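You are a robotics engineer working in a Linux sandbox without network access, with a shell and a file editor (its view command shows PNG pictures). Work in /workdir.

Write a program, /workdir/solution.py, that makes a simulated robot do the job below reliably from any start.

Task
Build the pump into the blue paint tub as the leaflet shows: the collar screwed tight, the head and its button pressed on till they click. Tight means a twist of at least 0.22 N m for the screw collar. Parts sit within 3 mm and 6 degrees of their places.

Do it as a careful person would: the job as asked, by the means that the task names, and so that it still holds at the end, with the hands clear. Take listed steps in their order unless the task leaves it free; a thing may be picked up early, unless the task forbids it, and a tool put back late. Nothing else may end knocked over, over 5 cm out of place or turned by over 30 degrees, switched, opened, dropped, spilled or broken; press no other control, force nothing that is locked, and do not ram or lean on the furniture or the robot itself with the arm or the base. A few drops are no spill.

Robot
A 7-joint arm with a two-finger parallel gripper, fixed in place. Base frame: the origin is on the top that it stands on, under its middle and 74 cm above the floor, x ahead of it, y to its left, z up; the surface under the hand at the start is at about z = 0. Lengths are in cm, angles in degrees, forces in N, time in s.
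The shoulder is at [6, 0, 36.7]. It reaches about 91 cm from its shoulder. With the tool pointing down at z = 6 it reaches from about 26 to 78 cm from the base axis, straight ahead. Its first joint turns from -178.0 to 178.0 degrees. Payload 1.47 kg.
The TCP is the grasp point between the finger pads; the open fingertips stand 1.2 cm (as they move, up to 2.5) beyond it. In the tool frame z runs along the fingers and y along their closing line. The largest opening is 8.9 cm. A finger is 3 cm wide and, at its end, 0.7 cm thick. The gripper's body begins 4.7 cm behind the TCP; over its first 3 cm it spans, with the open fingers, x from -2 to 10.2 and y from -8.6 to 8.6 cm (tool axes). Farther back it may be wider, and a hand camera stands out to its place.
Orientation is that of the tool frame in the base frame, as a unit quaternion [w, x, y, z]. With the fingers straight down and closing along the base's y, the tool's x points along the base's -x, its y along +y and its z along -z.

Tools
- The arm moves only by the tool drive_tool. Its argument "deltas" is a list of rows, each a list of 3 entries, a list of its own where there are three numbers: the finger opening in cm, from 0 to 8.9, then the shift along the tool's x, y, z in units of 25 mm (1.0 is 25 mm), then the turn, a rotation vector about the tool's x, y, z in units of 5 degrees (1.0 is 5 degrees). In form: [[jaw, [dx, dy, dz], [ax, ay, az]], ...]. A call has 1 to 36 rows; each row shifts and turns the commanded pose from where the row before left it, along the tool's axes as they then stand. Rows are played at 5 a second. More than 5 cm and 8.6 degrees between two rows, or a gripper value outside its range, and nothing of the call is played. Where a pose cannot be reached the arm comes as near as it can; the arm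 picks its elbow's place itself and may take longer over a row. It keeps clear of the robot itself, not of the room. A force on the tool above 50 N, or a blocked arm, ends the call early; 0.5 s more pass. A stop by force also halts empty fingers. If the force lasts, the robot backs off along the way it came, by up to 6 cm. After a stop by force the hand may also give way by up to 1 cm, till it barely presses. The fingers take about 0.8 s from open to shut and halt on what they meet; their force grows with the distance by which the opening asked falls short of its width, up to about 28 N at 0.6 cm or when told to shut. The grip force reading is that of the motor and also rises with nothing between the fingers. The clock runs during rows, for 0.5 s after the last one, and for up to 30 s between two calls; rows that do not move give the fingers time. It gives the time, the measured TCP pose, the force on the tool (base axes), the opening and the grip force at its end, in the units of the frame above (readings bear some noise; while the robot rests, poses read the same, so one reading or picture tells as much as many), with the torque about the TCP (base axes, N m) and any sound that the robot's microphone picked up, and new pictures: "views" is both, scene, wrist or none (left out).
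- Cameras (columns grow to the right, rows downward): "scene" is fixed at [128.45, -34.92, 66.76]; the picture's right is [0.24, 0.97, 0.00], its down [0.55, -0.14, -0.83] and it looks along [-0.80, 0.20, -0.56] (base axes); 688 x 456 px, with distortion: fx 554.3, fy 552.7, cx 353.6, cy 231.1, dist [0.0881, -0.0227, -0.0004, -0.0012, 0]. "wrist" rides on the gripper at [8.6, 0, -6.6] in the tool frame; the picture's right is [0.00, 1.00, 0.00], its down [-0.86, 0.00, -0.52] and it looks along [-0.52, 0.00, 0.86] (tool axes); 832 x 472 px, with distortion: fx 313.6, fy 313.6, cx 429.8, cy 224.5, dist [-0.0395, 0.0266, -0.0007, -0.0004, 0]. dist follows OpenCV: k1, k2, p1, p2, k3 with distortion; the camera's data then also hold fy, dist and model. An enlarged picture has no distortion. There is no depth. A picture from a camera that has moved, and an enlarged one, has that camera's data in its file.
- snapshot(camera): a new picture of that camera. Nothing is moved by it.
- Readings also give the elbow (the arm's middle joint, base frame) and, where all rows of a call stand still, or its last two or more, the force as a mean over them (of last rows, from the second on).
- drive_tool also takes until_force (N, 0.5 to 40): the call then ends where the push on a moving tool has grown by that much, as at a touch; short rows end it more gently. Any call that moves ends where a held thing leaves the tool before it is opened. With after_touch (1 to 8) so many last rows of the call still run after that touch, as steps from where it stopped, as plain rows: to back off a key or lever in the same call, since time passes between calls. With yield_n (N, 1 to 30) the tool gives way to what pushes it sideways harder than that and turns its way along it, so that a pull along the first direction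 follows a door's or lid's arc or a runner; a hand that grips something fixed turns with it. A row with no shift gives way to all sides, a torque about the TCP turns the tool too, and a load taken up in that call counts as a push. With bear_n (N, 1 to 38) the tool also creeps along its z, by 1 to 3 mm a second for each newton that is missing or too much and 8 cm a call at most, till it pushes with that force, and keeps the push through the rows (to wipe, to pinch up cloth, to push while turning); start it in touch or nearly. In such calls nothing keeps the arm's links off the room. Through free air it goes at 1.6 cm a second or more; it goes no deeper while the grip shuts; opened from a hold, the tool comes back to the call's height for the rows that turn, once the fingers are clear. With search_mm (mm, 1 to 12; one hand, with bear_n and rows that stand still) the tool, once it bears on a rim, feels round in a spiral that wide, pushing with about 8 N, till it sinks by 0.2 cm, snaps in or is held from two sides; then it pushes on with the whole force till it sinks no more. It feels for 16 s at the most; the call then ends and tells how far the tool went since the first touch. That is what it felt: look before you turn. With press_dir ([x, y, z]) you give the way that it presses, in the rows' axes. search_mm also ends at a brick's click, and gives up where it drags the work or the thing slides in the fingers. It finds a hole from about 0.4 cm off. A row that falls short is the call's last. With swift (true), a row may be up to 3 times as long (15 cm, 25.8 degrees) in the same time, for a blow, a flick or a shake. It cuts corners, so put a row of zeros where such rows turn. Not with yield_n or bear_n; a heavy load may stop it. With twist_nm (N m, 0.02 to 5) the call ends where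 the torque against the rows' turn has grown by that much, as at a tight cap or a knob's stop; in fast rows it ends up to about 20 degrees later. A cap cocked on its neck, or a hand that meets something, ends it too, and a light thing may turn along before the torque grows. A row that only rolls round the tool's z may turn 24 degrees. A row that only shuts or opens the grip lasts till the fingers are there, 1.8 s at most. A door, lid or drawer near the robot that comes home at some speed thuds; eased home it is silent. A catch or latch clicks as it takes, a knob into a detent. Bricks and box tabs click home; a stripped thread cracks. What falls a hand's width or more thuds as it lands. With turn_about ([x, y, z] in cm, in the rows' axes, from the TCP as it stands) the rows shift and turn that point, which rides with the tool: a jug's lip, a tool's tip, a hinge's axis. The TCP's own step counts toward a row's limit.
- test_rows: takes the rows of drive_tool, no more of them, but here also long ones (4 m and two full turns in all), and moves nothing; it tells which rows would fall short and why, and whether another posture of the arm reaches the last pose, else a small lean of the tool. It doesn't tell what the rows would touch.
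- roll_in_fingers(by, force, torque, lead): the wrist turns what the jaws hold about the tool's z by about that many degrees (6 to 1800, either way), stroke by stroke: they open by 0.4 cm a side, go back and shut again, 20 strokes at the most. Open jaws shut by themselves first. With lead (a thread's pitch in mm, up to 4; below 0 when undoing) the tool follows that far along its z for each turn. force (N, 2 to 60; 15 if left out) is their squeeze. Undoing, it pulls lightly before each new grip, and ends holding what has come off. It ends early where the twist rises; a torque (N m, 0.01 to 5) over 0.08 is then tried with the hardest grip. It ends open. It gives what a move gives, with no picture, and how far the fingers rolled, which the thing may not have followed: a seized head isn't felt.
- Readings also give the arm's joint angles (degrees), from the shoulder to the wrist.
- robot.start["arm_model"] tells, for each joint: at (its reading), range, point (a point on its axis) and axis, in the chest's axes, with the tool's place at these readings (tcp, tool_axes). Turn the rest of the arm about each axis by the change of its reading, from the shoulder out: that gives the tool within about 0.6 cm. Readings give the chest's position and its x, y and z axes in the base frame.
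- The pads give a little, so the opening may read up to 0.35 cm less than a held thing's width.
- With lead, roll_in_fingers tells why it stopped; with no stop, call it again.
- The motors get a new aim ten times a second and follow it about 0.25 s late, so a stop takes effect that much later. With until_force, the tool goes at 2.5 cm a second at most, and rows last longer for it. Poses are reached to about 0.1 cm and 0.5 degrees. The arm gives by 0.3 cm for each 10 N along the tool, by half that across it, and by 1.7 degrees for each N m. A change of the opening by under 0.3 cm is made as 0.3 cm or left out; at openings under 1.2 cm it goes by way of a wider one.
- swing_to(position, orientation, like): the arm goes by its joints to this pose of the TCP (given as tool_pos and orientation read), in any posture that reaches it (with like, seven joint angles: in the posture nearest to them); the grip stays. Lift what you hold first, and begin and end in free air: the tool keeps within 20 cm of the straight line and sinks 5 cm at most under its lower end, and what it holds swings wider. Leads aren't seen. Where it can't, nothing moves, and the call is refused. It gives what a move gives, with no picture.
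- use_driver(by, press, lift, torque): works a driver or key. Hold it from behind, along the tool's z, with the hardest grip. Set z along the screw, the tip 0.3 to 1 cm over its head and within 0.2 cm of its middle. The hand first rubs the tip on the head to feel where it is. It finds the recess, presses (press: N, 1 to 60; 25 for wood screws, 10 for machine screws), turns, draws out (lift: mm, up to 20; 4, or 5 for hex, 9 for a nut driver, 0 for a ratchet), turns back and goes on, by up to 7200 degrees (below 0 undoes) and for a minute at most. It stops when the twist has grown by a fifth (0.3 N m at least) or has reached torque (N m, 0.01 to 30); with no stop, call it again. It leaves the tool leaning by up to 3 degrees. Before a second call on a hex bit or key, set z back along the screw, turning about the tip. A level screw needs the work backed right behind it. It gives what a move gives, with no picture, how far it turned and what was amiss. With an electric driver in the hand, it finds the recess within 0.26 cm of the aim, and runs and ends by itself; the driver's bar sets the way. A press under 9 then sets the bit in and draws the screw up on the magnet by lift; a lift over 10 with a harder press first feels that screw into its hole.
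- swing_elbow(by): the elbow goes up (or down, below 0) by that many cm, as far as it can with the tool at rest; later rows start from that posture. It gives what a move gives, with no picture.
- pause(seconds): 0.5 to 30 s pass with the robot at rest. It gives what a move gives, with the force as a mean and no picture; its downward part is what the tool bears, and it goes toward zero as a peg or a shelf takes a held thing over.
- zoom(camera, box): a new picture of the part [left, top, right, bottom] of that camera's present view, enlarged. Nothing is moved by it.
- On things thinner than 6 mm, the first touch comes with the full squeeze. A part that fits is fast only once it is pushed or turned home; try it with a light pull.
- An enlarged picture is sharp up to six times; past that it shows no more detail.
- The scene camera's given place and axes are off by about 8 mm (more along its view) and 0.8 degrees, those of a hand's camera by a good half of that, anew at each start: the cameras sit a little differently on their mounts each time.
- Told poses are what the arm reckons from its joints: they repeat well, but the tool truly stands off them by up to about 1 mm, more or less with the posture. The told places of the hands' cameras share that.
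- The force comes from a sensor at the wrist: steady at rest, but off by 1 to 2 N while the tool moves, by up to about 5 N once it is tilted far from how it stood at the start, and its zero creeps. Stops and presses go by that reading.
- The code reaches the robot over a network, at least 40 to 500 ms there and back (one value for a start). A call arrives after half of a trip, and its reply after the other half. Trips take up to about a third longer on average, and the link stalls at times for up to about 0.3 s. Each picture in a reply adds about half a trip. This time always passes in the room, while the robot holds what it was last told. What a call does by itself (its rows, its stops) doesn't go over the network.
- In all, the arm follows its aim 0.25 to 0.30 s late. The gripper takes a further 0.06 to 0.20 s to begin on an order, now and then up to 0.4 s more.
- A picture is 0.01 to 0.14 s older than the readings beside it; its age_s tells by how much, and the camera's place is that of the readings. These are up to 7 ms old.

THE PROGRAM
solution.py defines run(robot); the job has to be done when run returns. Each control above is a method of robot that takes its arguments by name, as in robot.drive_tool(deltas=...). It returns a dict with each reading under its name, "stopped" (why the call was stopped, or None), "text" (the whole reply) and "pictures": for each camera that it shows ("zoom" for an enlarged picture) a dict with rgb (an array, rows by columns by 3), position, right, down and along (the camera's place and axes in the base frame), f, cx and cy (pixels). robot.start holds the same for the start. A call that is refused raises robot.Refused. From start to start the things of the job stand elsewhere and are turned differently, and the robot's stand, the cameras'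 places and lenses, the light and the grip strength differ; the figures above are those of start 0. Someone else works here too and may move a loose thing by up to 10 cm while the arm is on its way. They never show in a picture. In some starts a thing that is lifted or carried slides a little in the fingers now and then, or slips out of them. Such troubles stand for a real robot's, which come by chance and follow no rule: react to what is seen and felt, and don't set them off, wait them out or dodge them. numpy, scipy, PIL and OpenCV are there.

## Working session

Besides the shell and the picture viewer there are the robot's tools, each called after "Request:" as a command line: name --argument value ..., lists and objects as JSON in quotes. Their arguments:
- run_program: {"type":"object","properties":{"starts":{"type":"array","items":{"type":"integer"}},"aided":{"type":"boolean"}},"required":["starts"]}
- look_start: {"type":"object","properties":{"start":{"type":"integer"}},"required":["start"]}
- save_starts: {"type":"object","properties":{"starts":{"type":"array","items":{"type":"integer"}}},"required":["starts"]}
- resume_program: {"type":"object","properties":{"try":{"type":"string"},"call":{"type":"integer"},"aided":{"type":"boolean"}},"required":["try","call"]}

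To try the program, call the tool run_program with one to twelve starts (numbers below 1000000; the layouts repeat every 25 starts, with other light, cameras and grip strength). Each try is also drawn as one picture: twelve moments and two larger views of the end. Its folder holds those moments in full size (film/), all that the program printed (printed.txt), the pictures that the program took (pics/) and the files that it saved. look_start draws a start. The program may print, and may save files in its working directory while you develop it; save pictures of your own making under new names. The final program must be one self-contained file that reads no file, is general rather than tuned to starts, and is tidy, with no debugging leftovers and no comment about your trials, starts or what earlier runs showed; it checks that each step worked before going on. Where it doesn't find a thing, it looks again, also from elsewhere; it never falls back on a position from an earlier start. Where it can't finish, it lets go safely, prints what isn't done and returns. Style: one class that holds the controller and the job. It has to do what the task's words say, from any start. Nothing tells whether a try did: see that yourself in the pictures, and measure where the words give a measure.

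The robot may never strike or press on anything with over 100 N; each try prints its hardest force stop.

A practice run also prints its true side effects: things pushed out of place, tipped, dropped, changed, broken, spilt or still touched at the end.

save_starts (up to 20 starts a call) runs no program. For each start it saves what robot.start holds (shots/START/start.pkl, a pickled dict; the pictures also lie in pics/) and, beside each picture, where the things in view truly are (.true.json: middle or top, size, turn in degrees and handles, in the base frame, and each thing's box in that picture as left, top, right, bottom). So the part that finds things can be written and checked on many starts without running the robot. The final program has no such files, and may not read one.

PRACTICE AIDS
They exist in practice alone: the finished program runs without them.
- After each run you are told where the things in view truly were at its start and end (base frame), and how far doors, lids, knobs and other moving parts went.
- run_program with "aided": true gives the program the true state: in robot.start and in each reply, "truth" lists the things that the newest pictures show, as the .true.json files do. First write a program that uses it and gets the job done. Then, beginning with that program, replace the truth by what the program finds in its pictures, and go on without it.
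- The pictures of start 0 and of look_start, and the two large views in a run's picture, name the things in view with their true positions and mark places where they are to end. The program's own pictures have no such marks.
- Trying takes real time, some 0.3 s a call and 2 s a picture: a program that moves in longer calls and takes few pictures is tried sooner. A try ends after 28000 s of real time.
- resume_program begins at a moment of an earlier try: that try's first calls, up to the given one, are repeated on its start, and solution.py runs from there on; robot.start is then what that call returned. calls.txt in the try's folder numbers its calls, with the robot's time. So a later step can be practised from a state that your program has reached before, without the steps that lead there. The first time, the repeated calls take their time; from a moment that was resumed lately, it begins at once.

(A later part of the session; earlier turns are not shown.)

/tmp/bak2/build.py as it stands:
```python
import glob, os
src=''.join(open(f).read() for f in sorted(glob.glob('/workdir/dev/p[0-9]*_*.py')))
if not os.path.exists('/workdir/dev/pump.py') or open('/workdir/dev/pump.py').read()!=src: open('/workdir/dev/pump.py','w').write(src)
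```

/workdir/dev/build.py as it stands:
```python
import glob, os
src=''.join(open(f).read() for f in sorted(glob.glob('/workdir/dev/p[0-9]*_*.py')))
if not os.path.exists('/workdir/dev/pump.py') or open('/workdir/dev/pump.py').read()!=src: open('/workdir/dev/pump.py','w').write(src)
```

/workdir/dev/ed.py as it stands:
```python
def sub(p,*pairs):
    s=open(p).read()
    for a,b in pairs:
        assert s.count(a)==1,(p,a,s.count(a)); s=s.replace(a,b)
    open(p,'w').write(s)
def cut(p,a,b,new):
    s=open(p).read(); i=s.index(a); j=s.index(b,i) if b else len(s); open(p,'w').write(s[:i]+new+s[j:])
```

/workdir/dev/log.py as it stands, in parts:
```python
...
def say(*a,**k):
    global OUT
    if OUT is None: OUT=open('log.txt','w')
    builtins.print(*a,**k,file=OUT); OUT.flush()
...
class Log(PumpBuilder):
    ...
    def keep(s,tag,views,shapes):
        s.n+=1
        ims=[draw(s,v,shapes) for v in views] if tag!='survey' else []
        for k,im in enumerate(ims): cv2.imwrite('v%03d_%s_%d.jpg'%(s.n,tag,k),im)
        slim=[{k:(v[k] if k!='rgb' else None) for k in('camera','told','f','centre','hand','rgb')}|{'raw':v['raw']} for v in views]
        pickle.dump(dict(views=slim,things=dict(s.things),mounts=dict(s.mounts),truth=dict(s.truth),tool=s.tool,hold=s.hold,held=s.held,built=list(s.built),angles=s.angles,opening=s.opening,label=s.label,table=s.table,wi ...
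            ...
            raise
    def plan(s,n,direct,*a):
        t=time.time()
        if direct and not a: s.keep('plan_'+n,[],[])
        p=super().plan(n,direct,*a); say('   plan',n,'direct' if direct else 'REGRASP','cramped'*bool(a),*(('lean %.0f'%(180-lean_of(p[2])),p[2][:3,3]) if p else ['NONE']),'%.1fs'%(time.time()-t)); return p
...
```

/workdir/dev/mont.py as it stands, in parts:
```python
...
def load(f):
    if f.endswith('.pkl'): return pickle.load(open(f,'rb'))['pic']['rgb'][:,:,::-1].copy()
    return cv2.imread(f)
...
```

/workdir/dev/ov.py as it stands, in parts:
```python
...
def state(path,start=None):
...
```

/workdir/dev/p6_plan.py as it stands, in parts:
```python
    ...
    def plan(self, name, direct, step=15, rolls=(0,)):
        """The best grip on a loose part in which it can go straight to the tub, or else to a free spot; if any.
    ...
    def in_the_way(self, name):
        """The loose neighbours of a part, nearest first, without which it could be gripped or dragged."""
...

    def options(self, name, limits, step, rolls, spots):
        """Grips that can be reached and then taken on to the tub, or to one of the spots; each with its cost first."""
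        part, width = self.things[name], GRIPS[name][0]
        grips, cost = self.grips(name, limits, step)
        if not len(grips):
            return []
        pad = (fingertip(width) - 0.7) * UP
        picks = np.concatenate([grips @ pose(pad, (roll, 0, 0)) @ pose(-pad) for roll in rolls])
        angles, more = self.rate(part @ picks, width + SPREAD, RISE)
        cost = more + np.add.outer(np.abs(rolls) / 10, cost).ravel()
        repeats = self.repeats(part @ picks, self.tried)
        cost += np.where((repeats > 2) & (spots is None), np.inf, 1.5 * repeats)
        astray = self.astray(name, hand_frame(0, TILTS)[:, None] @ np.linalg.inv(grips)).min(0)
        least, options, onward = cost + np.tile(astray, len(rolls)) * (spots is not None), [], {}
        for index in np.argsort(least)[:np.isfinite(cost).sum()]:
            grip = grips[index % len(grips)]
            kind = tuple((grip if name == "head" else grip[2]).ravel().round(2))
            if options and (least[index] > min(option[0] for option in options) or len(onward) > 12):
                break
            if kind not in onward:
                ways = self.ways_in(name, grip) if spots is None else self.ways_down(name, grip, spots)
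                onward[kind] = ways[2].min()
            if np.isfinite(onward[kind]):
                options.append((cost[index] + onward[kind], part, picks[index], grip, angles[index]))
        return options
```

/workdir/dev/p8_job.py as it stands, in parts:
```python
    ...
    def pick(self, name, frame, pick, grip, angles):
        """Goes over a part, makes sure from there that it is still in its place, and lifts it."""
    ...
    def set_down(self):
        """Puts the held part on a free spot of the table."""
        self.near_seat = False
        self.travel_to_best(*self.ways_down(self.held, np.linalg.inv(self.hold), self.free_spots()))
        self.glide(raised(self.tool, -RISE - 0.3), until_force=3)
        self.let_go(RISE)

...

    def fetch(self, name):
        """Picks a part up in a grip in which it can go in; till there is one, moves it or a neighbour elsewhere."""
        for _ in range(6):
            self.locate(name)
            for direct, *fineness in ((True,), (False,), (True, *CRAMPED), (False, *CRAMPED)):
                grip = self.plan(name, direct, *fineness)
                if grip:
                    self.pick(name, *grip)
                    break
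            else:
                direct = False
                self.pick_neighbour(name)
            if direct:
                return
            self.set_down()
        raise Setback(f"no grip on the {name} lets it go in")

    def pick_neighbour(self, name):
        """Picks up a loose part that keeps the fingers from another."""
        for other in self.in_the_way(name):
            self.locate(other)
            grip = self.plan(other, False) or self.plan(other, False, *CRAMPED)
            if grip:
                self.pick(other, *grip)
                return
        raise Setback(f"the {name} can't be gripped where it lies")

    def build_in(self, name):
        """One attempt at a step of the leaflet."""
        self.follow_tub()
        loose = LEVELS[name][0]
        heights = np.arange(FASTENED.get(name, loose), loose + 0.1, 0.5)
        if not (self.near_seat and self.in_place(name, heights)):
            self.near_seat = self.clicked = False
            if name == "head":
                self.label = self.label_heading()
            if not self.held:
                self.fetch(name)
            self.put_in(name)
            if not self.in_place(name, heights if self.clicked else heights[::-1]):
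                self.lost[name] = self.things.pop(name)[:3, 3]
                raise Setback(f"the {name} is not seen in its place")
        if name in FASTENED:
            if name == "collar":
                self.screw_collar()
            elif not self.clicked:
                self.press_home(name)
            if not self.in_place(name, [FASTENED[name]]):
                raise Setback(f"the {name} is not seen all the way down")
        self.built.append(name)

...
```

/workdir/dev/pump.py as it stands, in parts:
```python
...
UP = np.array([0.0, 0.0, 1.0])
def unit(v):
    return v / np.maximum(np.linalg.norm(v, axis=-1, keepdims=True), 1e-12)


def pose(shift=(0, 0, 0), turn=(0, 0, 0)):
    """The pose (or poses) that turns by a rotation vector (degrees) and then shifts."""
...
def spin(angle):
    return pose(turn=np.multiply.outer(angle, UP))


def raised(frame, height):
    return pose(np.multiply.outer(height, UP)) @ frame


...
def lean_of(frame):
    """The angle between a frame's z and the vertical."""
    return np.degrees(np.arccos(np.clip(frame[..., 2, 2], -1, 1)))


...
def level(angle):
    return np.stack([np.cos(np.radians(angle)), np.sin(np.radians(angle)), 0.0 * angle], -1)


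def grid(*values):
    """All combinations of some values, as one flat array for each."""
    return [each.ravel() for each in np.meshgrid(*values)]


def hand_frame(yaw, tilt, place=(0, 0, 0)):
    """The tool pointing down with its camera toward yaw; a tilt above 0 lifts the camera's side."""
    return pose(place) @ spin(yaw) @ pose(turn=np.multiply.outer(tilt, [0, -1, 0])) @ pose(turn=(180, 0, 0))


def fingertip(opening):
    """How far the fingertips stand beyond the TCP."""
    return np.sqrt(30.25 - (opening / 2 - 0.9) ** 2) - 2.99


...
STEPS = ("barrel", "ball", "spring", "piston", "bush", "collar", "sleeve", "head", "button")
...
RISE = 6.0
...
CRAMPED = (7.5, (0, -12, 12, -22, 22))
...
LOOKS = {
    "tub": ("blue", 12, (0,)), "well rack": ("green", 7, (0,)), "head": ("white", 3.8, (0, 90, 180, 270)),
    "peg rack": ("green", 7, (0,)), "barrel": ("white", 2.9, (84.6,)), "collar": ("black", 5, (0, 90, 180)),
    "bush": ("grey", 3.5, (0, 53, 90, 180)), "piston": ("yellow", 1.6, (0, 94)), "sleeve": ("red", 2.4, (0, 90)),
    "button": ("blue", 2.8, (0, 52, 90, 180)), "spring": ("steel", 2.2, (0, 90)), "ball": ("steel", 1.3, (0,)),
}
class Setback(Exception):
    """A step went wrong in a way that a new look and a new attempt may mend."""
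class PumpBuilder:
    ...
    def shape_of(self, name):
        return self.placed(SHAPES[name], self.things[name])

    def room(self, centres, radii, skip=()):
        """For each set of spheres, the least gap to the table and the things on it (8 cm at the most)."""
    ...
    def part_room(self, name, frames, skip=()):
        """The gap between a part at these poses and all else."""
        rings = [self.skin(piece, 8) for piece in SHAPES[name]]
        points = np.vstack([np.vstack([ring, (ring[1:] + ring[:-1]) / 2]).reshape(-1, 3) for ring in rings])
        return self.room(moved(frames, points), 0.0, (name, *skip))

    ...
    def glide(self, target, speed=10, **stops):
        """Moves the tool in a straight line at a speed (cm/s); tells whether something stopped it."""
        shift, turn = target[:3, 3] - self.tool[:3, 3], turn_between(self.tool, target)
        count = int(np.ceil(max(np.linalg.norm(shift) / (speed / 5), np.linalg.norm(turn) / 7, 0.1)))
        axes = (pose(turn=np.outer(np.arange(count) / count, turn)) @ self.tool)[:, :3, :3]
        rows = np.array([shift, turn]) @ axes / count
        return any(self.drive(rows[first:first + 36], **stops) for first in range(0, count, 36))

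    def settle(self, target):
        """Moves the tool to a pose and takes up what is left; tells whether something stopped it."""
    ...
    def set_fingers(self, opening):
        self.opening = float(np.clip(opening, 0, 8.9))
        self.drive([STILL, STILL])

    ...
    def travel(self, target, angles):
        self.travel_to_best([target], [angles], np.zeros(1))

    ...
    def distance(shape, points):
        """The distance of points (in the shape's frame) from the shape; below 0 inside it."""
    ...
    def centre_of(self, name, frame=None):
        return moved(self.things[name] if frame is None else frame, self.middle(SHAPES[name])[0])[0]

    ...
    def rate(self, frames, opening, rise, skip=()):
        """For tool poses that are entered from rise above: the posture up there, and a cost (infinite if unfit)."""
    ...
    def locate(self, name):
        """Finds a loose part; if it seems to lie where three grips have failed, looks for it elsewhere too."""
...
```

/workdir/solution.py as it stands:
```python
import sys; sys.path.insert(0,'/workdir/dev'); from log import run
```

```bash
cd /workdir/dev; cp bak5/p6_plan.py p6_plan.py; cat > t49.py <<'E'
from ov import *
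import sys
rng=np.random.default_rng(int(sys.argv[1]))
files=[]
for d in sorted(glob.glob('/workdir/runs/0[23][0189]_start*')):
    for n in STEPS[1:]:
        f=sorted(glob.glob(d+'/v*_plan_%s.pkl'%n))
        if f and os.path.exists(d+'/start.pkl'): files.append((f[0],n))
bad=[]; N=0; t0=time.time()
while time.time()-t0<520:
    f,n=files[rng.integers(len(files))]
    try: b,V,T=state(f)
    except Exception: continue
    if n not in b.things or not len(b.table): continue
    c=b.centre_of(n)*[1,1,0]
    rests=b.rests(n)[:len(LOOKS[n][2])]
    F=pose(c+rng.uniform(0,10)*level(rng.uniform(0,360)))@spin(rng.uniform(0,360))@rests[rng.integers(len(rests))]
    if b.part_room(n,raised(F,.2)[None])[0]<0: continue
    b.things[n]=F; N+=1
    if b.plan(n,True) or b.plan(n,False) or b.plan(n,True,*CRAMPED) or b.plan(n,False,*CRAMPED): continue
    nb=next(b.in_the_way(n),None); cc=b.centre_of(n)
    gaps={o:float(b.distance(b.shape_of(o),cc)) for o in b.things if o!=n}; o=sorted(gaps,key=gaps.get)[:2]
    print(f[14:27],n,'lean %.0f'%lean_of(F),'r %.0f'%np.hypot(cc[0]-6,cc[1]),[(k,round(gaps[k],1)) for k in o],nb,flush=True)
    if not nb: bad.append((f,n,F))
print(N,len(bad)); pickle.dump(bad,open('bad%s.pkl'%sys.argv[1],'wb'))
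E
(OMP_NUM_THREADS=1 python t49.py 1 > /tmp/m1.txt 2>&1 &) ; OMP_NUM_THREADS=1 python t49.py 2 > /tmp/m2.txt 2>&1; sleep 15; cat /tmp/m1.txt /tmp/m2.txt | grep -v "None$" | wc -l;  cat /tmp/m1.txt /tmp/m2.txt | grep -E "None$|^[0-9]+ [0-9]+$" | sort -k2,2 | cut -c1-120
```

```text
12
757 43
720 45
028_start30/v ball lean 0 r 48 [('tub', 1.6), ('spring', 7.0)] None
028_start53/v ball lean 0 r 55 [('tub', 2.0), ('button', 6.0)] None
028_start63/v ball lean 0 r 46 [('tub', 1.3), ('barrel', 7.4)] None
030_start77/v ball lean 0 r 39 [('tub', 1.4), ('barrel', 7.6)] None
021_start33/v bush lean 53 r 85 [('head', 14.1), ('peg rack', 15.8)] None
029_start87/v bush lean 53 r 86 [('sleeve', 6.1), ('leaflet', 8.3)] None
031_start84/v bush lean 90 r 81 [('head', 6.2), ('peg rack', 10.4)] None
028_start63/v button lean 0 r 12 [('stand', 5.0), ('column', 9.5)] None
028_start63/v button lean 0 r 19 [('stand', 6.2), ('column', 13.2)] None
028_start63/v button lean 180 r 15 [('stand', 6.3), ('well rack', 9.6)] None
029_start60/v button lean 0 r 13 [('stand', 5.2), ('well rack', 9.5)] None
029_start60/v button lean 0 r 14 [('stand', 5.8), ('column', 10.2)] None
029_start60/v button lean 52 r 11 [('stand', 4.5), ('well rack', 7.7)] None
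029_start60/v button lean 52 r 16 [('stand', 5.7), ('column', 11.1)] None
029_start66/v button lean 0 r 22 [('stand', 6.2), ('column', 15.2)] None
029_start66/v button lean 0 r 23 [('stand', 6.2), ('column', 16.5)] None
029_start66/v button lean 180 r 21 [('stand', 6.1), ('column', 15.0)] None
029_start69/v button lean 180 r 24 [('stand', 6.1), ('column', 17.1)] None
029_start69/v button lean 90 r 24 [('stand', 5.5), ('well rack', 15.7)] None
030_start100/ button lean 52 r 78 [('well rack', 11.6), ('tub', 21.0)] None
030_start50/v button lean 52 r 75 [('well rack', 9.1), ('tub', 18.6)] None
030_start50/v button lean 90 r 80 [('well rack', 13.3), ('tub', 22.4)] None
030_start75/v button lean 0 r 77 [('well rack', 11.5), ('tub', 20.8)] None
030_start75/v button lean 180 r 75 [('well rack', 9.4), ('tub', 18.9)] None
030_start75/v button lean 90 r 79 [('well rack', 12.6), ('tub', 21.6)] None
030_start85/v button lean 180 r 14 [('stand', 6.0), ('column', 10.2)] None
030_start85/v button lean 52 r 15 [('stand', 5.9), ('column', 10.5)] None
031_start80/v button lean 90 r 47 [('tub', 2.4), ('barrel', 8.5)] None
031_start91/v button lean 0 r 23 [('stand', 6.2), ('column', 16.0)] None
031_start91/v button lean 0 r 24 [('stand', 6.2), ('column', 17.1)] None
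031_start91/v button lean 180 r 22 [('stand', 6.1), ('column', 16.0)] None
031_start91/v button lean 90 r 21 [('stand', 5.5), ('column', 14.8)] None
031_start93/v button lean 90 r 39 [('tub', 1.5), ('barrel', 7.5)] None
031_start94/v button lean 180 r 21 [('stand', 6.1), ('column', 15.0)] None
031_start94/v button lean 90 r 24 [('stand', 5.5), ('well rack', 10.6)] None
021_start31/v collar lean 0 r 23 [('stand', 5.5), ('column', 16.2)] None
021_start31/v collar lean 90 r 23 [('stand', 4.3), ('column', 15.2)] None
021_start39/v collar lean 180 r 23 [('stand', 5.5), ('well rack', 8.3)] None
021_start39/v collar lean 90 r 27 [('well rack', 3.0), ('stand', 5.1)] None
028_start52/v collar lean 180 r 9 [('stand', 3.0), ('column', 8.2)] None
029_start69/v collar lean 0 r 19 [('stand', 5.5), ('button', 6.0)] None
030_start77/v collar lean 0 r 14 [('stand', 5.4), ('column', 9.5)] None
030_start77/v collar lean 180 r 16 [('stand', 5.6), ('well rack', 7.1)] None
030_start77/v collar lean 90 r 14 [('stand', 4.3), ('column', 8.8)] None
031_start94/v collar lean 0 r 21 [('button', 4.7), ('stand', 5.5)] None
031_start94/v collar lean 180 r 19 [('stand', 5.8), ('well rack', 8.1)] None
031_start94/v collar lean 90 r 21 [('stand', 4.3), ('button', 7.9)] None
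021_start31/v head lean 90 r 85 [('peg rack', 3.3), ('leaflet', 18.4)] None
021_start33/v head lean 180 r 83 [('leaflet', 5.0), ('peg rack', 8.1)] None
021_start33/v head lean 180 r 84 [('peg rack', 9.7), ('leaflet', 10.6)] None
021_start37/v head lean 90 r 66 [('peg rack', 1.1), ('leaflet', 4.2)] None
028_start59/v head lean 90 r 84 [('leaflet', 7.2), ('peg rack', 9.6)] None
029_start51/v head lean 90 r 79 [('peg rack', 3.9), ('leaflet', 17.2)] None
029_start51/v head lean 90 r 81 [('peg rack', 4.1), ('leaflet', 10.3)] None
029_start51/v head lean 90 r 82 [('peg rack', 5.3), ('leaflet', 16.9)] None
029_start51/v head lean 90 r 84 [('peg rack', 6.3), ('leaflet', 15.8)] None
029_start76/v head lean 90 r 84 [('peg rack', 5.6), ('leaflet', 14.5)] None
029_start76/v head lean 90 r 87 [('peg rack', 9.4), ('leaflet', 13.9)] None
030_start50/v head lean 90 r 22 [('leaflet', 2.5), ('stand', 5.2)] None
030_start90/v head lean 90 r 80 [('leaflet', 6.2), ('peg rack', 7.1)] None
021_start31/v piston lean 94 r 51 [('leaflet', 1.2), ('well rack', 4.0)] None
029_start87/v piston lean 94 r 45 [('tub', 2.6), ('barrel', 8.7)] None
030_start100/ piston lean 94 r 56 [('tub', 2.7), ('well rack', 3.8)] None
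030_start100/ piston lean 94 r 61 [('leaflet', 4.4), ('wall', 9.7)] None
030_start50/v piston lean 94 r 58 [('leaflet', 2.8), ('well rack', 5.7)] None
031_start91/v piston lean 94 r 19 [('stand', 6.1), ('well rack', 7.1)] None
028_start30/v sleeve lean 0 r 11 [('stand', 4.6), ('column', 8.8)] None
029_start87/v sleeve lean 0 r 85 [('leaflet', 3.2), ('head', 10.8)] None
029_start87/v sleeve lean 90 r 81 [('leaflet', 10.7), ('head', 10.9)] None
031_start84/v sleeve lean 90 r 86 [('peg rack', 22.7), ('head', 27.6)] None
028_start53/v spring lean 0 r 84 [('leaflet', 3.9), ('sleeve', 10.3)] None
029_start51/v spring lean 90 r 82 [('head', 6.3), ('peg rack', 8.8)] None
029_start51/v spring lean 90 r 83 [('head', 5.3), ('peg rack', 8.9)] None
029_start51/v spring lean 90 r 86 [('head', 10.1), ('peg rack', 13.7)] None
029_start51/v spring lean 90 r 91 [('head', 11.7), ('peg rack', 17.1)] None
029_start69/v spring lean 0 r 85 [('wall', 8.0), ('leaflet', 8.9)] None
029_start69/v spring lean 90 r 78 [('leaflet', 4.1), ('wall', 12.0)] None
029_start69/v spring lean 90 r 87 [('wall', 6.9), ('leaflet', 10.7)] None
029_start76/v spring lean 0 r 86 [('head', 5.5), ('peg rack', 9.5)] None
029_start76/v spring lean 90 r 84 [('head', 8.7), ('peg rack', 11.6)] None
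029_start76/v spring lean 90 r 85 [('head', 7.3), ('peg rack', 11.5)] None
029_start76/v spring lean 90 r 88 [('head', 8.8), ('peg rack', 13.7)] None
029_start76/v spring lean 90 r 89 [('head', 11.0), ('peg rack', 16.0)] None
030_start85/v spring lean 90 r 69 [('bush', 2.6), ('peg rack', 2.7)] None
031_start78/v spring lean 90 r 83 [('leaflet', 6.5), ('peg rack', 8.2)] None
031_start78/v spring lean 90 r 86 [('leaflet', 8.7), ('peg rack', 10.9)] None
031_start94/v spring lean 0 r 75 [('leaflet', 2.3), ('peg rack', 9.9)] None
031_start94/v spring lean 90 r 86 [('wall', 12.6), ('leaflet', 13.8)] None
```

```bash
cd /workdir/dev; cat > t50.py <<'E'
from ov import *
import sys
def plan_drag(self,name,mode):
    lying, (yaws, tilts) = self.things[name], grid(np.arange(0, 360, 15), np.arange(-40,71,10))
    centre=self.centre_of(name)*[1,1,0]
    skin=self.skin(self.shape_of(name)[0]).reshape(-1,3)
    base = hand_frame(yaws, tilts) @ pose(np.outer(np.sign(tilts), [1.5, 0, 0]) - fingertip(0) * UP)
    rolls = 20<lean_of(lying)<160 and name!='head'
    memo={}
    for length, way in itertools.product((5, 9, 13), np.arange(0, 360, 20.0)):
        d=level(way)
        path = pose(np.outer(np.linspace(0, length, 6), d))
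        gaps = self.part_room(name, raised(path @ lying, 0.5))
        if gaps.min() < min(gaps[0] - 0.1, 0.3) or gaps[-1] < 1: continue
        if mode=='press':
            if name=='ball' or rolls and abs(d@unit(lying[:3,2]*[1,1,0]))<0.85: continue
            key=0
            if key not in memo:
                frames=pose(centre+skin[:,2].max()*UP)@base; memo[key]=frames,*self.rate(frames,0,RISE,[name])
        else:
            key=way
            if key not in memo:
                back=-((skin-centre)@d).min()
                frames=np.concatenate([pose(centre-d*(back+k)+0.6*UP)@base for k in (1.0,1.9)]); memo[key]=frames,*self.rate(frames,0,RISE)
        frames,angles,cost=memo[key]
        frames, angles, cost = (each[np.argsort(cost)[:min(30, np.isfinite(cost).sum())]] for each in (frames, angles, cost))
        if not len(cost): continue
        total = cost + sum(self.rate(step @ frames, 0, 0, [name])[1] for step in path[1:])
        self.things[name] = path[-1] @ lying
        freed = np.isfinite(total.min()) and (self.plan(name, True) or self.plan(name, False))
        self.things[name] = lying
        if freed: return length,way
bad=pickle.load(open('bad%s.pkl'%sys.argv[1],'rb'))
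for f,n,F in bad:
    b,V,T=state(f); b.things[n]=F; cc=b.centre_of(n); t=time.time()
    print(f[14:27],n,'lean %.0f'%lean_of(F),'r %.0f'%np.hypot(cc[0]-6,cc[1]),'P' if plan_drag(b,n,'press') else '-','S' if plan_drag(b,n,'shove') else '-','%.0fs'%(time.time()-t),flush=True)
E
(OMP_NUM_THREADS=1 timeout 560 python t50.py 1 > /tmp/m1.txt 2>&1 &) ; OMP_NUM_THREADS=1 timeout 560 python t50.py 2 > /tmp/m2.txt 2>&1; sleep 10; cat /tmp/m1.txt /tmp/m2.txt | awk '{k=($6<30?"near":$6>74?"far":"mid"); c[k" "$7 $8]++} END{for(i in c) print i,c[i]}' | sort; cat /tmp/m1.txt /tmp/m2.txt | wc -l;  cat /tmp/m1.txt /tmp/m2.txt | awk '$6>=30 && $6<=77'
```

```text
far -- 30
far -S 1
far P- 7
mid -- 4
mid -S 5
mid PS 4
near -- 20
near -S 5
near P- 2
near PS 8
86
030_start77/v ball lean 0 r 39 - S 2s
030_start50/v button lean 52 r 75 P - 9s
029_start87/v piston lean 94 r 45 P S 3s
030_start100/ piston lean 94 r 61 - S 2s
030_start100/ piston lean 94 r 56 - - 0s
031_start94/v spring lean 0 r 75 - - 1s
030_start85/v spring lean 90 r 69 - S 2s
030_start75/v button lean 180 r 75 P - 11s
028_start63/v ball lean 0 r 46 - - 2s
030_start50/v piston lean 94 r 58 - - 2s
021_start31/v piston lean 94 r 51 P S 2s
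028_start53/v ball lean 0 r 55 - S 1s
030_start75/v button lean 0 r 77 - - 6s
031_start80/v button lean 90 r 47 P S 1s
028_start30/v ball lean 0 r 48 - S 1s
031_start93/v button lean 90 r 39 P S 2s
021_start37/v head lean 90 r 66 - - 0s
```

```bash
cd /workdir/dev; python - <<'E'
from ed import *
sub('p6_plan.py',('''    def options(self, name, limits, step, rolls, spots):
''','''    def plan_shove(self, name):
        """A way to shove a part with the shut fingers to where it can be gripped; if any.

        It is given as the tool's pose behind the part, the posture over that, and the tool's pose at the end.
        """
        lying, (yaws, tilts) = self.things[name], grid(np.arange(0, 360, 15), np.arange(-40, 71, 10))
        tips = hand_frame(yaws, tilts) @ pose(np.outer(np.sign(tilts), [1.5, 0, 0]) - fingertip(0) * UP)
        centre, skin = self.centre_of(name) * [1, 1, 0], self.skin(self.shape_of(name)[0]).reshape(-1, 3)
        ways = level(np.arange(0, 360, 20.0))
        ways = ways[np.argsort(-self.room(centre + 6 * ways[:, None] + 8 * UP, 0.0, [name]))]
        for length, way in itertools.product((7, 11), ways):
            path = pose(np.outer(np.linspace(0, length, 7), way))
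            gaps = self.part_room(name, raised(path @ lying, 0.5))
            if gaps.min() < min(gaps[0] - 0.1, 0.3) or gaps[-1] < 1:
                continue
            behind = centre + np.outer(((skin - centre) @ way).min() - np.array([1.0, 1.9]), way) + 0.6 * UP
            frames = (pose(behind)[:, None] @ tips).reshape(-1, 4, 4)
            angles, cost = self.rate(frames, 0, RISE)
            for step in path[1:]:
                free = np.isfinite(cost)
                cost[free] += self.rate(step @ frames[free], 0, RISE, [name])[1]
            best = np.argmin(cost - 3 * abs(frames[:, :3, 1] @ way))
            self.things[name] = path[-2] @ lying
            freed = np.isfinite(cost[best]) and (self.plan(name, True) or self.plan(name, False))
            self.things[name] = lying
            if freed:
                return frames[best], angles[best], path[-1] @ frames[best]
        return None

    def options(self, name, limits, step, rolls, spots):
'''))
cut('p8_job.py','    def fetch(self, name):','    def build_in(self, name):','''    def fetch(self, name):
        """Picks a part up in a grip in which it can go in; till there is one, moves it or a neighbour elsewhere."""
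        for _ in range(6):
            self.locate(name)
            for direct, *fineness in ((True,), (False,), (True, *CRAMPED), (False, *CRAMPED)):
                grip = self.plan(name, direct, *fineness)
                if grip:
                    self.pick(name, *grip)
                    if direct:
                        return
                    self.set_down()
                    break
            else:
                self.make_room(name)
        raise Setback(f"no grip on the {name} lets it go in")

    def make_room(self, name):
        """Moves a loose part that keeps the fingers from this one, or else shoves this one into the open."""
        for other in self.in_the_way(name):
            self.locate(other)
            grip = self.plan(other, False) or self.plan(other, False, *CRAMPED)
            if grip:
                self.pick(other, *grip)
                self.set_down()
                return
        shove = self.plan_shove(name)
        if not shove:
            raise Setback(f"the {name} can't be gripped where it lies")
        start, angles, end = shove
        self.set_fingers(0)
        self.travel(raised(start, RISE), angles)
        self.settle(raised(start, RISE))
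        if not self.glide(start, until_force=4) or self.tool[2, 3] < start[2, 3] + 0.3:
            self.glide(end, until_force=5)
        self.glide(raised(self.tool, RISE), 6)

''')
E
cat > t51.py <<'E'
from ov import *
import sys
bad=pickle.load(open('bad%s.pkl'%sys.argv[1],'rb'))
if sys.argv[1]=='1':
    f=sorted(glob.glob('/workdir/runs/028_start35/*plan_button.pkl'))[-1]; bad.insert(0,(f,'button',state(f)[0].things['button']))
for f,n,F in bad:
    b,V,T=state(f); b.things[n]=F; cc=b.centre_of(n); t=time.time()
    if np.hypot(cc[0]-6,cc[1])>76: continue
    r=b.plan_shove(n)
    print(f[14:27],n,'lean %.0f'%lean_of(F),'r %.0f'%np.hypot(cc[0]-6,cc[1]),r and ('tilt %.0f'%(180-lean_of(r[0])),(r[2]-r[0])[:2,3],'flat %.1f'%abs(unit((r[2]-r[0])[:3,3])@r[0][:3,1])),'%.0fs'%(time.time()-t),flush=True)
E
(OMP_NUM_THREADS=1 timeout 560 python t51.py 1 > /tmp/m1.txt 2>&1 &) ; OMP_NUM_THREADS=1 timeout 560 python t51.py 2 > /tmp/m2.txt 2>&1; sleep 30; cat /tmp/m1.txt /tmp/m2.txt | grep -v None; cat /tmp/m1.txt /tmp/m2.txt | grep -c None; grep -n "== button" -A3 /workdir/runs/028_start35/log.txt | cut -c1-150 | head -40; ls /workdir/runs/028_start35/*begin_button*
```

```text
030_start77/v ball lean 0 r 39 ('tilt 60', array([-1.22, -6.89]), 'flat 0.3') 2s
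029_start87/v piston lean 94 r 45 ('tilt 50', array([-6.58, -2.39]), 'flat 0.6') 1s
030_start100/ piston lean 94 r 61 ('tilt 30', array([6.58, 2.39]), 'flat 0.6') 1s
029_start69/v button lean 90 r 24 ('tilt 40', array([11.,  0.]), 'flat 0.7') 5s
021_start31/v piston lean 94 r 51 ('tilt 10', array([-11.,   0.]), 'flat 0.7') 1s
028_start53/v ball lean 0 r 55 ('tilt 50', array([ 6.58, -2.39]), 'flat 0.8') 1s
021_start39/v collar lean 90 r 27 ('tilt 30', array([-3.5 ,  6.06]), 'flat 0.9') 1s
031_start80/v button lean 90 r 47 ('tilt 60', array([-6.58,  2.39]), 'flat 0.8') 2s
028_start30/v ball lean 0 r 48 ('tilt 60', array([ 5.36, -4.5 ]), 'flat 0.6') 1s
031_start93/v button lean 90 r 39 ('tilt 60', array([-6.58,  2.39]), 'flat 1.0') 2s
029_start69/v button lean 180 r 24 ('tilt 40', array([11.,  0.]), 'flat 0.7') 6s
41
121:[501|716|1246|v56] == button
122-   stack ['scene'] [-0.01 -0.  ] 0.70 err [ 0.06 -0.12 -0.  ] 
123-[509|729|1258|v57] locate button 1.33 ['0.80@0', '0.49@180', '0.41@51'] [17.89 -9.25  0.01] err [-0.01 -0.15 -0.04] lean 0/0
124-   plan button direct  lean 30 [-0.06  0.    3.68] 0.1s
--
130:[526|751|1277|v60] == button
131-   stack ['scene'] [-0.01 -0.01] 0.51 err [ 0.06 -0.12 -0.  ] 
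132-[529|751|1280|v61] seated button 0.30/0.06 [-0.49 -0.02 22.6 ] err [  3.77 -15.93  22.55] lean 0/180
133-   NOT SEATED 22.5
--
146:[567|796|1322|v67] == button
147-   stack ['scene'] [-0.01 -0.01] 0.53 err [ 0.06 -0.13 -0.  ] 
148-[570|796|1325|v68] seated button 0.24/0.00 [-0.17 -0.12 22.09] err [ -0.1  -10.95  22.04] lean 1/180
149-   NOT SEATED 22.5
--
162:[590|823|1352|v73] == button
163-   stack ['scene'] [-0.01 -0.01] 0.54 err [ 0.06 -0.13 -0.  ] 
164-[598|832|1362|v74] locate button 1.04 ['0.73@180', '0.64@0', '0.47@44'] [54.17 -1.4   1.75] err [-0.03 -0.1   0.  ] lean 180/180
165-   plan button direct  NONE 0.0s
--
170:[599|838|1367|v76] == button
171-   stack ['scene'] [-0.01 -0.01] 0.53 err [ 0.06 -0.13 -0.  ] 
172-[607|847|1376|v77] locate button 1.02 ['0.74@180', '0.64@0', '0.42@43'] [54.19 -1.42  1.75] err [-0.01 -0.12  0.  ] lean 180/180
173-   plan button direct  NONE 0.0s
--
178:[608|853|1381|v79] == button
179-   stack ['scene'] [-0.01 -0.01] 0.53 err [ 0.06 -0.13 -0.  ] 
180-[616|863|1392|v80] locate button 1.08 ['0.75@180', '0.66@0', '0.43@44'] [54.16 -1.36  1.73] err [-0.04 -0.06 -0.02] lean 180/180
181-   plan button direct  NONE 0.0s
--
186:[617|870|1396|v82] == button
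187-   stack ['scene'] [-0.01 -0.01] 0.53 err [ 0.06 -0.13 -0.  ] 
188-[625|878|1406|v83] locate button 1.10 ['0.76@180', '0.69@0', '0.46@44'] [54.17 -1.41  1.75] err [-0.03 -0.11  0.  ] lean 180/180
189-   plan button direct  NONE 0.0s
/workdir/runs/028_start35/v056_begin_button.pkl
/workdir/runs/028_start35/v060_begin_button.pkl
/workdir/runs/028_start35/v067_begin_button.pkl
/workdir/runs/028_start35/v073_begin_button.pkl
/workdir/runs/028_start35/v076_begin_button.pkl
/workdir/runs/028_start35/v079_begin_button.pkl
/workdir/runs/028_start35/v082_begin_button.pkl
```

```bash
cd /workdir/dev; python - <<'E'
from ed import *
sub('p6_plan.py',("cost[free] += self.rate(step @ frames[free], 0, RISE, [name])[1]","cost[free] += self.rate(step @ frames[free], 0, 0, [name])[1]"),
("itertools.product((7, 11), ways)","itertools.product((6, 9, 13), ways)"),
("self.things[name] = path[-2] @ lying","self.things[name] = pose((length - 1) * way) @ lying"))
sub('p8_job.py',('''            self.glide(end, until_force=5)
''','''            self.glide(end, until_force=5)
            self.glide(start, until_force=8)
'''))
E
cat > t52.py <<'E'
from ov import *
f=sorted(glob.glob('/workdir/runs/028_start35/*plan_button.pkl'))[-1]; self,V,T=state(f); name='button'
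lying, (yaws, tilts) = self.things[name], grid(np.arange(0, 360, 15), np.arange(-40, 71, 10))
tips = hand_frame(yaws, tilts) @ pose(np.outer(np.sign(tilts), [1.5, 0, 0]) - fingertip(0) * UP)
centre, skin = self.centre_of(name) * [1, 1, 0], self.skin(self.shape_of(name)[0]).reshape(-1, 3)
for a in np.arange(0,360,20.):
    way=level(a); path = pose(np.outer(np.linspace(0, 6, 7), way))
    gaps = self.part_room(name, raised(path @ lying, 0.5))
    behind = centre + np.outer(((skin - centre) @ way).min() - np.array([0.5,1.0, 1.9,3]), way) + 0.6 * UP
    frames = (pose(behind)[:, None] @ tips).reshape(-1, 4, 4)
    angles, cost = self.rate(frames, 0, RISE); n=[np.isfinite(cost).reshape(4,-1).sum(1)]
    for step in path[1:]:
        free = np.isfinite(cost)
        cost[free] += self.rate(step @ frames[free], 0, 0, [name])[1]; n.append(int(np.isfinite(cost).sum()))
    self.things[name]=pose(5*way)@lying
    print(a,gaps.round(1),n,bool(self.plan(name,False)),bool(self.plan(name,False,*CRAMPED))); self.things[name]=lying
E
OMP_NUM_THREADS=1 python t52.py
```

```text
0.0 [ 0.4 -0.2 -0.7 -0.7 -0.7 -0.7 -0.7] [array([ 3, 10, 19, 27]), 42, 30, 20, 10, 5, 1] False False
20.0 [ 0.4 -0.4 -0.6 -0.7 -0.7 -0.6 -0.1] [array([ 2, 12, 19, 21]), 42, 27, 19, 10, 4, 0] False False
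40.0 [ 0.4 -0.5 -0.7 -0.7 -0.7 -0.4 -0.1] [array([0, 9, 8, 2]), 15, 11, 8, 3, 0, 0] False False
60.0 [ 0.4 -0.5 -0.7 -0.7 -0.7 -0.5 -0.1] [array([0, 3, 0, 0]), 2, 2, 2, 0, 0, 0] False False
80.0 [ 0.4 -0.3 -0.7 -0.7 -0.7 -0.7 -0.4] [array([0, 0, 0, 0]), 0, 0, 0, 0, 0, 0] False False
100.0 [ 0.4 -0.1 -0.6 -0.7 -0.7 -0.7 -0.7] [array([0, 0, 0, 0]), 0, 0, 0, 0, 0, 0] False False
120.0 [ 0.4  0.1 -0.1 -0.3 -0.5 -0.7 -0.6] [array([1, 1, 0, 0]), 0, 0, 0, 0, 0, 0] False False
140.0 [0.4 0.4 0.5 0.6 0.7 0.7 0.8] [array([0, 1, 0, 0]), 1, 1, 1, 1, 0, 0] True True
160.0 [0.4 0.7 1.1 1.5 1.5 1.5 1.5] [array([2, 0, 0, 0]), 1, 1, 1, 1, 1, 1] True True
180.0 [0.4 1.  1.5 1.5 1.5 1.5 1.5] [array([0, 0, 0, 0]), 0, 0, 0, 0, 0, 0] True True
200.0 [0.4 1.2 1.5 1.5 1.5 1.5 1.5] [array([0, 0, 0, 0]), 0, 0, 0, 0, 0, 0] True True
220.0 [ 0.4  1.2  1.   0.7  0.3  0.1 -0.2] [array([0, 0, 0, 0]), 0, 0, 0, 0, 0, 0] False False
240.0 [ 0.4  1.2  0.6 -0.2 -0.9 -1.5 -1.6] [array([0, 0, 0, 0]), 0, 0, 0, 0, 0, 0] False False
260.0 [ 0.4  1.1  0.2 -0.8 -1.6 -2.1 -2.3] [array([0, 0, 0, 0]), 0, 0, 0, 0, 0, 0] False False
280.0 [ 0.4  0.9  0.2 -0.8 -1.6 -2.1 -2.3] [array([0, 0, 0, 0]), 0, 0, 0, 0, 0, 0] False False
300.0 [ 0.4  0.6  0.5 -0.3 -1.  -1.6 -1.7] [array([ 0, 10,  5,  4]), 12, 8, 5, 3, 0, 0] False False
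320.0 [ 0.4  0.3  0.2  0.1  0.1 -0.1 -0.3] [array([ 0,  9, 28, 57]), 59, 32, 17, 9, 4, 1] False False
340.0 [ 0.4  0.  -0.4 -0.7 -0.7 -0.7 -0.7] [array([ 3,  9, 22, 52]), 54, 33, 20, 10, 4, 2] False False
```

```bash
cd /workdir/dev; python - <<'E'
from ed import *
cut('p6_plan.py','    def plan_shove(self, name):','    def options(self, name','''    def touches(self, name, way):
        """Places from which the fingertips can move a part one way: behind it, and on its top unless it would roll.

        Each comes with the things that the hand may touch there.
        """
        centre, axis = self.centre_of(name) * [1, 1, 0], self.things[name][:3, 2]
        skin = self.skin(self.shape_of(name)[0]).reshape(-1, 3) - centre
        places = [(centre + ((skin @ way).min() - gap) * way + 0.6 * UP, []) for gap in (1.0, 1.9)]
        slides = name != "ball" and max(abs(axis @ way), abs(axis[2])) > 0.85
        return places + [(centre + (skin[:, 2].max() - 0.3) * UP, [name])] * bool(slides)

    def plan_shove(self, name):
        """A way to shove or drag a part with the shut fingers to where it can be gripped; if any.

        It is given as the tool's first pose, the posture over that, and the shift from there as a pose.
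        """
        lying, (yaws, tilts) = self.things[name], grid(np.arange(0, 360, 15), np.arange(-40, 71, 10))
        tips = hand_frame(yaws, tilts) @ pose(np.outer(np.sign(tilts), [1.5, 0, 0]) - fingertip(0) * UP)
        ways = level(np.arange(0, 360, 20.0))
        ways = ways[np.argsort(-self.room(self.centre_of(name) + 6 * ways[:, None] + 8 * UP, 0.0, [name]))]
        for length, way in itertools.product((6, 9, 13), ways):
            path = pose(np.outer(np.linspace(0, length, 7), way))
            gaps = self.part_room(name, raised(path @ lying, 0.5))
            for place, skip in self.touches(name, way) if gaps.min() > min(gaps[0] - 0.1, 0.3) else []:
                frames = pose(place) @ tips
                angles, cost = self.rate(frames, 0, RISE, skip)
                for step, rise in zip(path[1:], (0, 0, 0, 0, 0, RISE)):
                    free = np.isfinite(cost)
                    cost[free] += self.rate(step @ frames[free], 0, rise, [name])[1]
                best = np.argmin(cost - 3 * abs(frames[:, :3, 1] @ way))
                self.things[name] = pose((length - 1) * way) @ lying
                freed = np.isfinite(cost[best]) and (self.plan(name, True) or self.plan(name, False))
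                self.things[name] = lying
                if freed:
                    return frames[best], angles[best], path[-1]
        return None

''')
cut('p8_job.py','        start, angles, end = shove','    def build_in(self, name):','''        start, angles, shift = shove
        self.set_fingers(0)
        self.travel(raised(start, RISE), angles)
        self.settle(raised(start, RISE))
        self.glide(start, until_force=4)
        if self.tool[2, 3] < start[2, 3] + 0.6:
            self.glide(shift @ self.tool, until_force=8)
        self.glide(raised(self.tool, RISE), until_force=8)

''')
sub('log.py',("    def plan(s,n,direct,*a):\n        t=time.time()\n","    def plan_shove(s,n):\n        s.keep('shove_'+n,[],[]); s.quiet=True; t=time.time(); r=super().plan_shove(n); s.quiet=False\n        say('   SHOVE',n,r and (r[0][:3,3],'tilt %.0f'%(180-lean_of(r[0])),r[2][:2,3]),'%.0fs'%(time.time()-t)); return r\n    def plan(s,n,direct,*a):\n        t=time.time()\n        if getattr(s,'quiet',0): return super().plan(n,direct,*a)\n"))
E
sed -i "s/(r\[2\]-r\[0\])\[:2,3\],'flat %.1f'%abs(unit((r\[2\]-r\[0\])\[:3,3\])@r\[0\]\[:3,1\])/r[2][:2,3],'z %.1f'%r[0][2,3]/; s/>76: continue/>96: continue/" t51.py
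(OMP_NUM_THREADS=1 timeout 560 python t51.py 1 > /tmp/m1.txt 2>&1 &) ; OMP_NUM_THREADS=1 timeout 560 python t51.py 2 > /tmp/m2.txt 2>&1; sleep 20; cat /tmp/m1.txt /tmp/m2.txt | grep -v None; cat /tmp/m1.txt /tmp/m2.txt | grep None | awk '{print $NF}' | tr '\n' ' '
```

```text
028_start35/v button lean 180 r 48 ('tilt 40', array([-5.64,  2.05]), 'z 4.3') 2s
030_start77/v ball lean 0 r 39 ('tilt 60', array([-1.04, -5.91]), 'z 3.1') 2s
030_start85/v button lean 52 r 15 ('tilt 60', array([-1.56, -8.86]), 'z 3.1') 7s
029_start87/v piston lean 94 r 45 ('tilt 30', array([-6.,  0.]), 'z 4.8') 1s
030_start100/ piston lean 94 r 61 ('tilt 30', array([5.64, 2.05]), 'z 3.5') 2s
030_start85/v button lean 180 r 14 ('tilt 60', array([ -6.5 , -11.26]), 'z 3.1') 13s
029_start60/v button lean 0 r 14 ('tilt 60', array([-9.96, -8.36]), 'z 3.1') 12s
021_start31/v collar lean 90 r 23 ('tilt 60', array([12.22, -4.45]), 'z 3.1') 14s
029_start69/v button lean 90 r 24 ('tilt 40', array([-3. ,  5.2]), 'z 5.5') 2s
030_start50/v head lean 90 r 22 ('tilt 40', array([8.46, 3.08]), 'z 6.3') 5s
030_start75/v button lean 180 r 75 ('tilt 30', array([3. , 5.2]), 'z 4.3') 4s
029_start60/v button lean 52 r 16 ('tilt 60', array([9.96, 8.36]), 'z 3.1') 9s
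021_start31/v piston lean 94 r 51 ('tilt 10', array([-5.64, -2.05]), 'z 4.6') 1s
028_start53/v ball lean 0 r 55 ('tilt 50', array([ 5.64, -2.05]), 'z 3.3') 2s
029_start60/v button lean 0 r 13 ('tilt 60', array([ -2.26, -12.8 ]), 'z 3.1') 13s
031_start94/v collar lean 180 r 19 ('tilt 60', array([4.6 , 3.86]), 'z 5.2') 1s
031_start91/v button lean 0 r 24 ('tilt 70', array([-1.04,  5.91]), 'z 3.6') 1s
021_start39/v collar lean 90 r 27 ('tilt 30', array([-3. ,  5.2]), 'z 3.5') 1s
021_start31/v collar lean 0 r 23 ('tilt 70', array([-1.04,  5.91]), 'z 4.9') 1s
028_start53/v spring lean 0 r 84 ('tilt 40', array([ 3. , -5.2]), 'z 6.5') 2s
031_start80/v button lean 90 r 47 ('tilt 40', array([3. , 5.2]), 'z 5.5') 2s
028_start30/v ball lean 0 r 48 ('tilt 60', array([ 4.6 , -3.86]), 'z 3.1') 2s
031_start93/v button lean 90 r 39 ('tilt 70', array([-1.04, -5.91]), 'z 4.9') 1s
029_start69/v button lean 180 r 24 ('tilt 40', array([-1.04,  5.91]), 'z 4.2') 2s
031_start94/v button lean 90 r 24 ('tilt 50', array([-4.6 ,  3.86]), 'z 3.3') 3s
029_start87/v sleeve lean 90 r 81 ('tilt 40', array([-13.,   0.]), 'z 3.4') 49s
028_start30/v sleeve lean 0 r 11 ('tilt 70', array([6., 0.]), 'z 4.5') 1s
14s 15s 13s 20s 12s 13s 17s 16s 19s 0s 12s 14s 13s 17s 28s 8s 14s 13s 5s 10s 16s 16s 16s 13s 29s 15s 12s 9s 16s 11s 9s 13s 14s 15s 17s 21s 20s 9s 12s 14s 16s 7s 13s 11s 11s 11s 0s 16s 12s 9s 19s 13s 10s 
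```

```bash
cd /workdir/dev; python - <<'E'
from ed import *
sub('p6_plan.py',('''            gaps = self.part_room(name, raised(path @ lying, 0.5))
            for place, skip in self.touches(name, way) if gaps.min() > min(gaps[0] - 0.1, 0.3) else []:
''','''            gaps = self.part_room(name, raised(path @ lying, 0.5))
            on_table = np.any(np.linalg.norm(self.table - self.centre_of(name) - length * way, axis=1) < 9)
            if not on_table or gaps.min() < min(gaps[0] - 0.1, 0.3):
                continue
            for place, skip in self.touches(name, way):
'''))
E
echo '{"pkl":"/workdir/runs/028_start35/v073_begin_button.pkl","steps":["button","spout"],"jobs":{}}' > cfg.json; echo "import sys; sys.path.insert(0,'/workdir/dev'); from rdrop import run" > ../solution.py; OMP_NUM_THREADS=1 python -c "import rdrop"; sed -n 588,593p ../runs/028_start35/calls.txt
```

```text
588 816.6 s pause
589 816.8 s zoom
590 822.9 s drive_tool
591 823.0 s zoom
592 825.8 s swing_to
593 827.0 s pause
```

Request:
resume_program --try "028_start35" --call 590 --aided true

```text
start 35: the program ran to its end; ended at 964 s after 73 calls; force stops 0; side effects: none; picture: runs/033_start35/film.png
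truly, at the start (base frame, cm): blue paint tub middle [54.3, -12.0, 7.5], turned -45.0 degrees; pump barrel middle [26.8, -9.9, 1.8], turned 142.0 degrees; valve ball middle [29.3, 5.8, 0.7], turned -9.0 degrees; pump spring middle [76.1, -17.6, 2.0], turned -104.0 degrees; pump piston middle [40.0, -17.4, 4.3], turned -93.0 degrees; guide bush middle [71.1, -29.8, 1.0], turned 74.0 degrees; lock sleeve middle [50.7, -36.0, 1.3], turned -136.0 degrees; screw collar middle [40.9, -6.9, 1.5], turned -45.0 degrees; pump head middle [69.6, -21.7, 5.6], turned 47.0 degrees; blue button middle [17.9, -9.1, 0.9], turned -76.0 degrees
truly, at the end (base frame, cm): blue paint tub middle [54.3, -11.9, 7.5], turned -49.0 degrees; pump piston middle [54.3, -12.0, 16.8], turned -157.0 degrees; lock sleeve middle [50.9, -36.2, 1.3], turned -135.0 degrees; screw collar middle [54.3, -11.9, 15.1], turned 64.0 degrees; pump head middle [51.9, -14.1, 21.3], turned -50.0 degrees; blue button middle [57.2, -2.6, 1.2], turned 77.0 degrees; leaflet middle [60.5, 9.2, 13.3], turned -45.0 degrees; well rack middle [34.6, 2.1, 2.4], turned -45.0 degrees; peg rack middle [61.8, -25.5, 2.7], turned -43.0 degrees
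[8|831|17|v5] setback: the button can't be gripped where it lies
[17|850|38|v9] setback: the button can't be gripped where it lies
[26|868|59|v13] setback: the button can't be gripped where it lies
[35|886|80|v17] setback: the button can't be gripped where it lies
[44|903|99|v21] setback: the button can't be gripped where it lies
[53|921|119|v25] setback: the button can't be gripped where it lies
[72|955|155|v30] setback: the button can't be gripped where it lies
[73|964|160|v30] FAILED button
```

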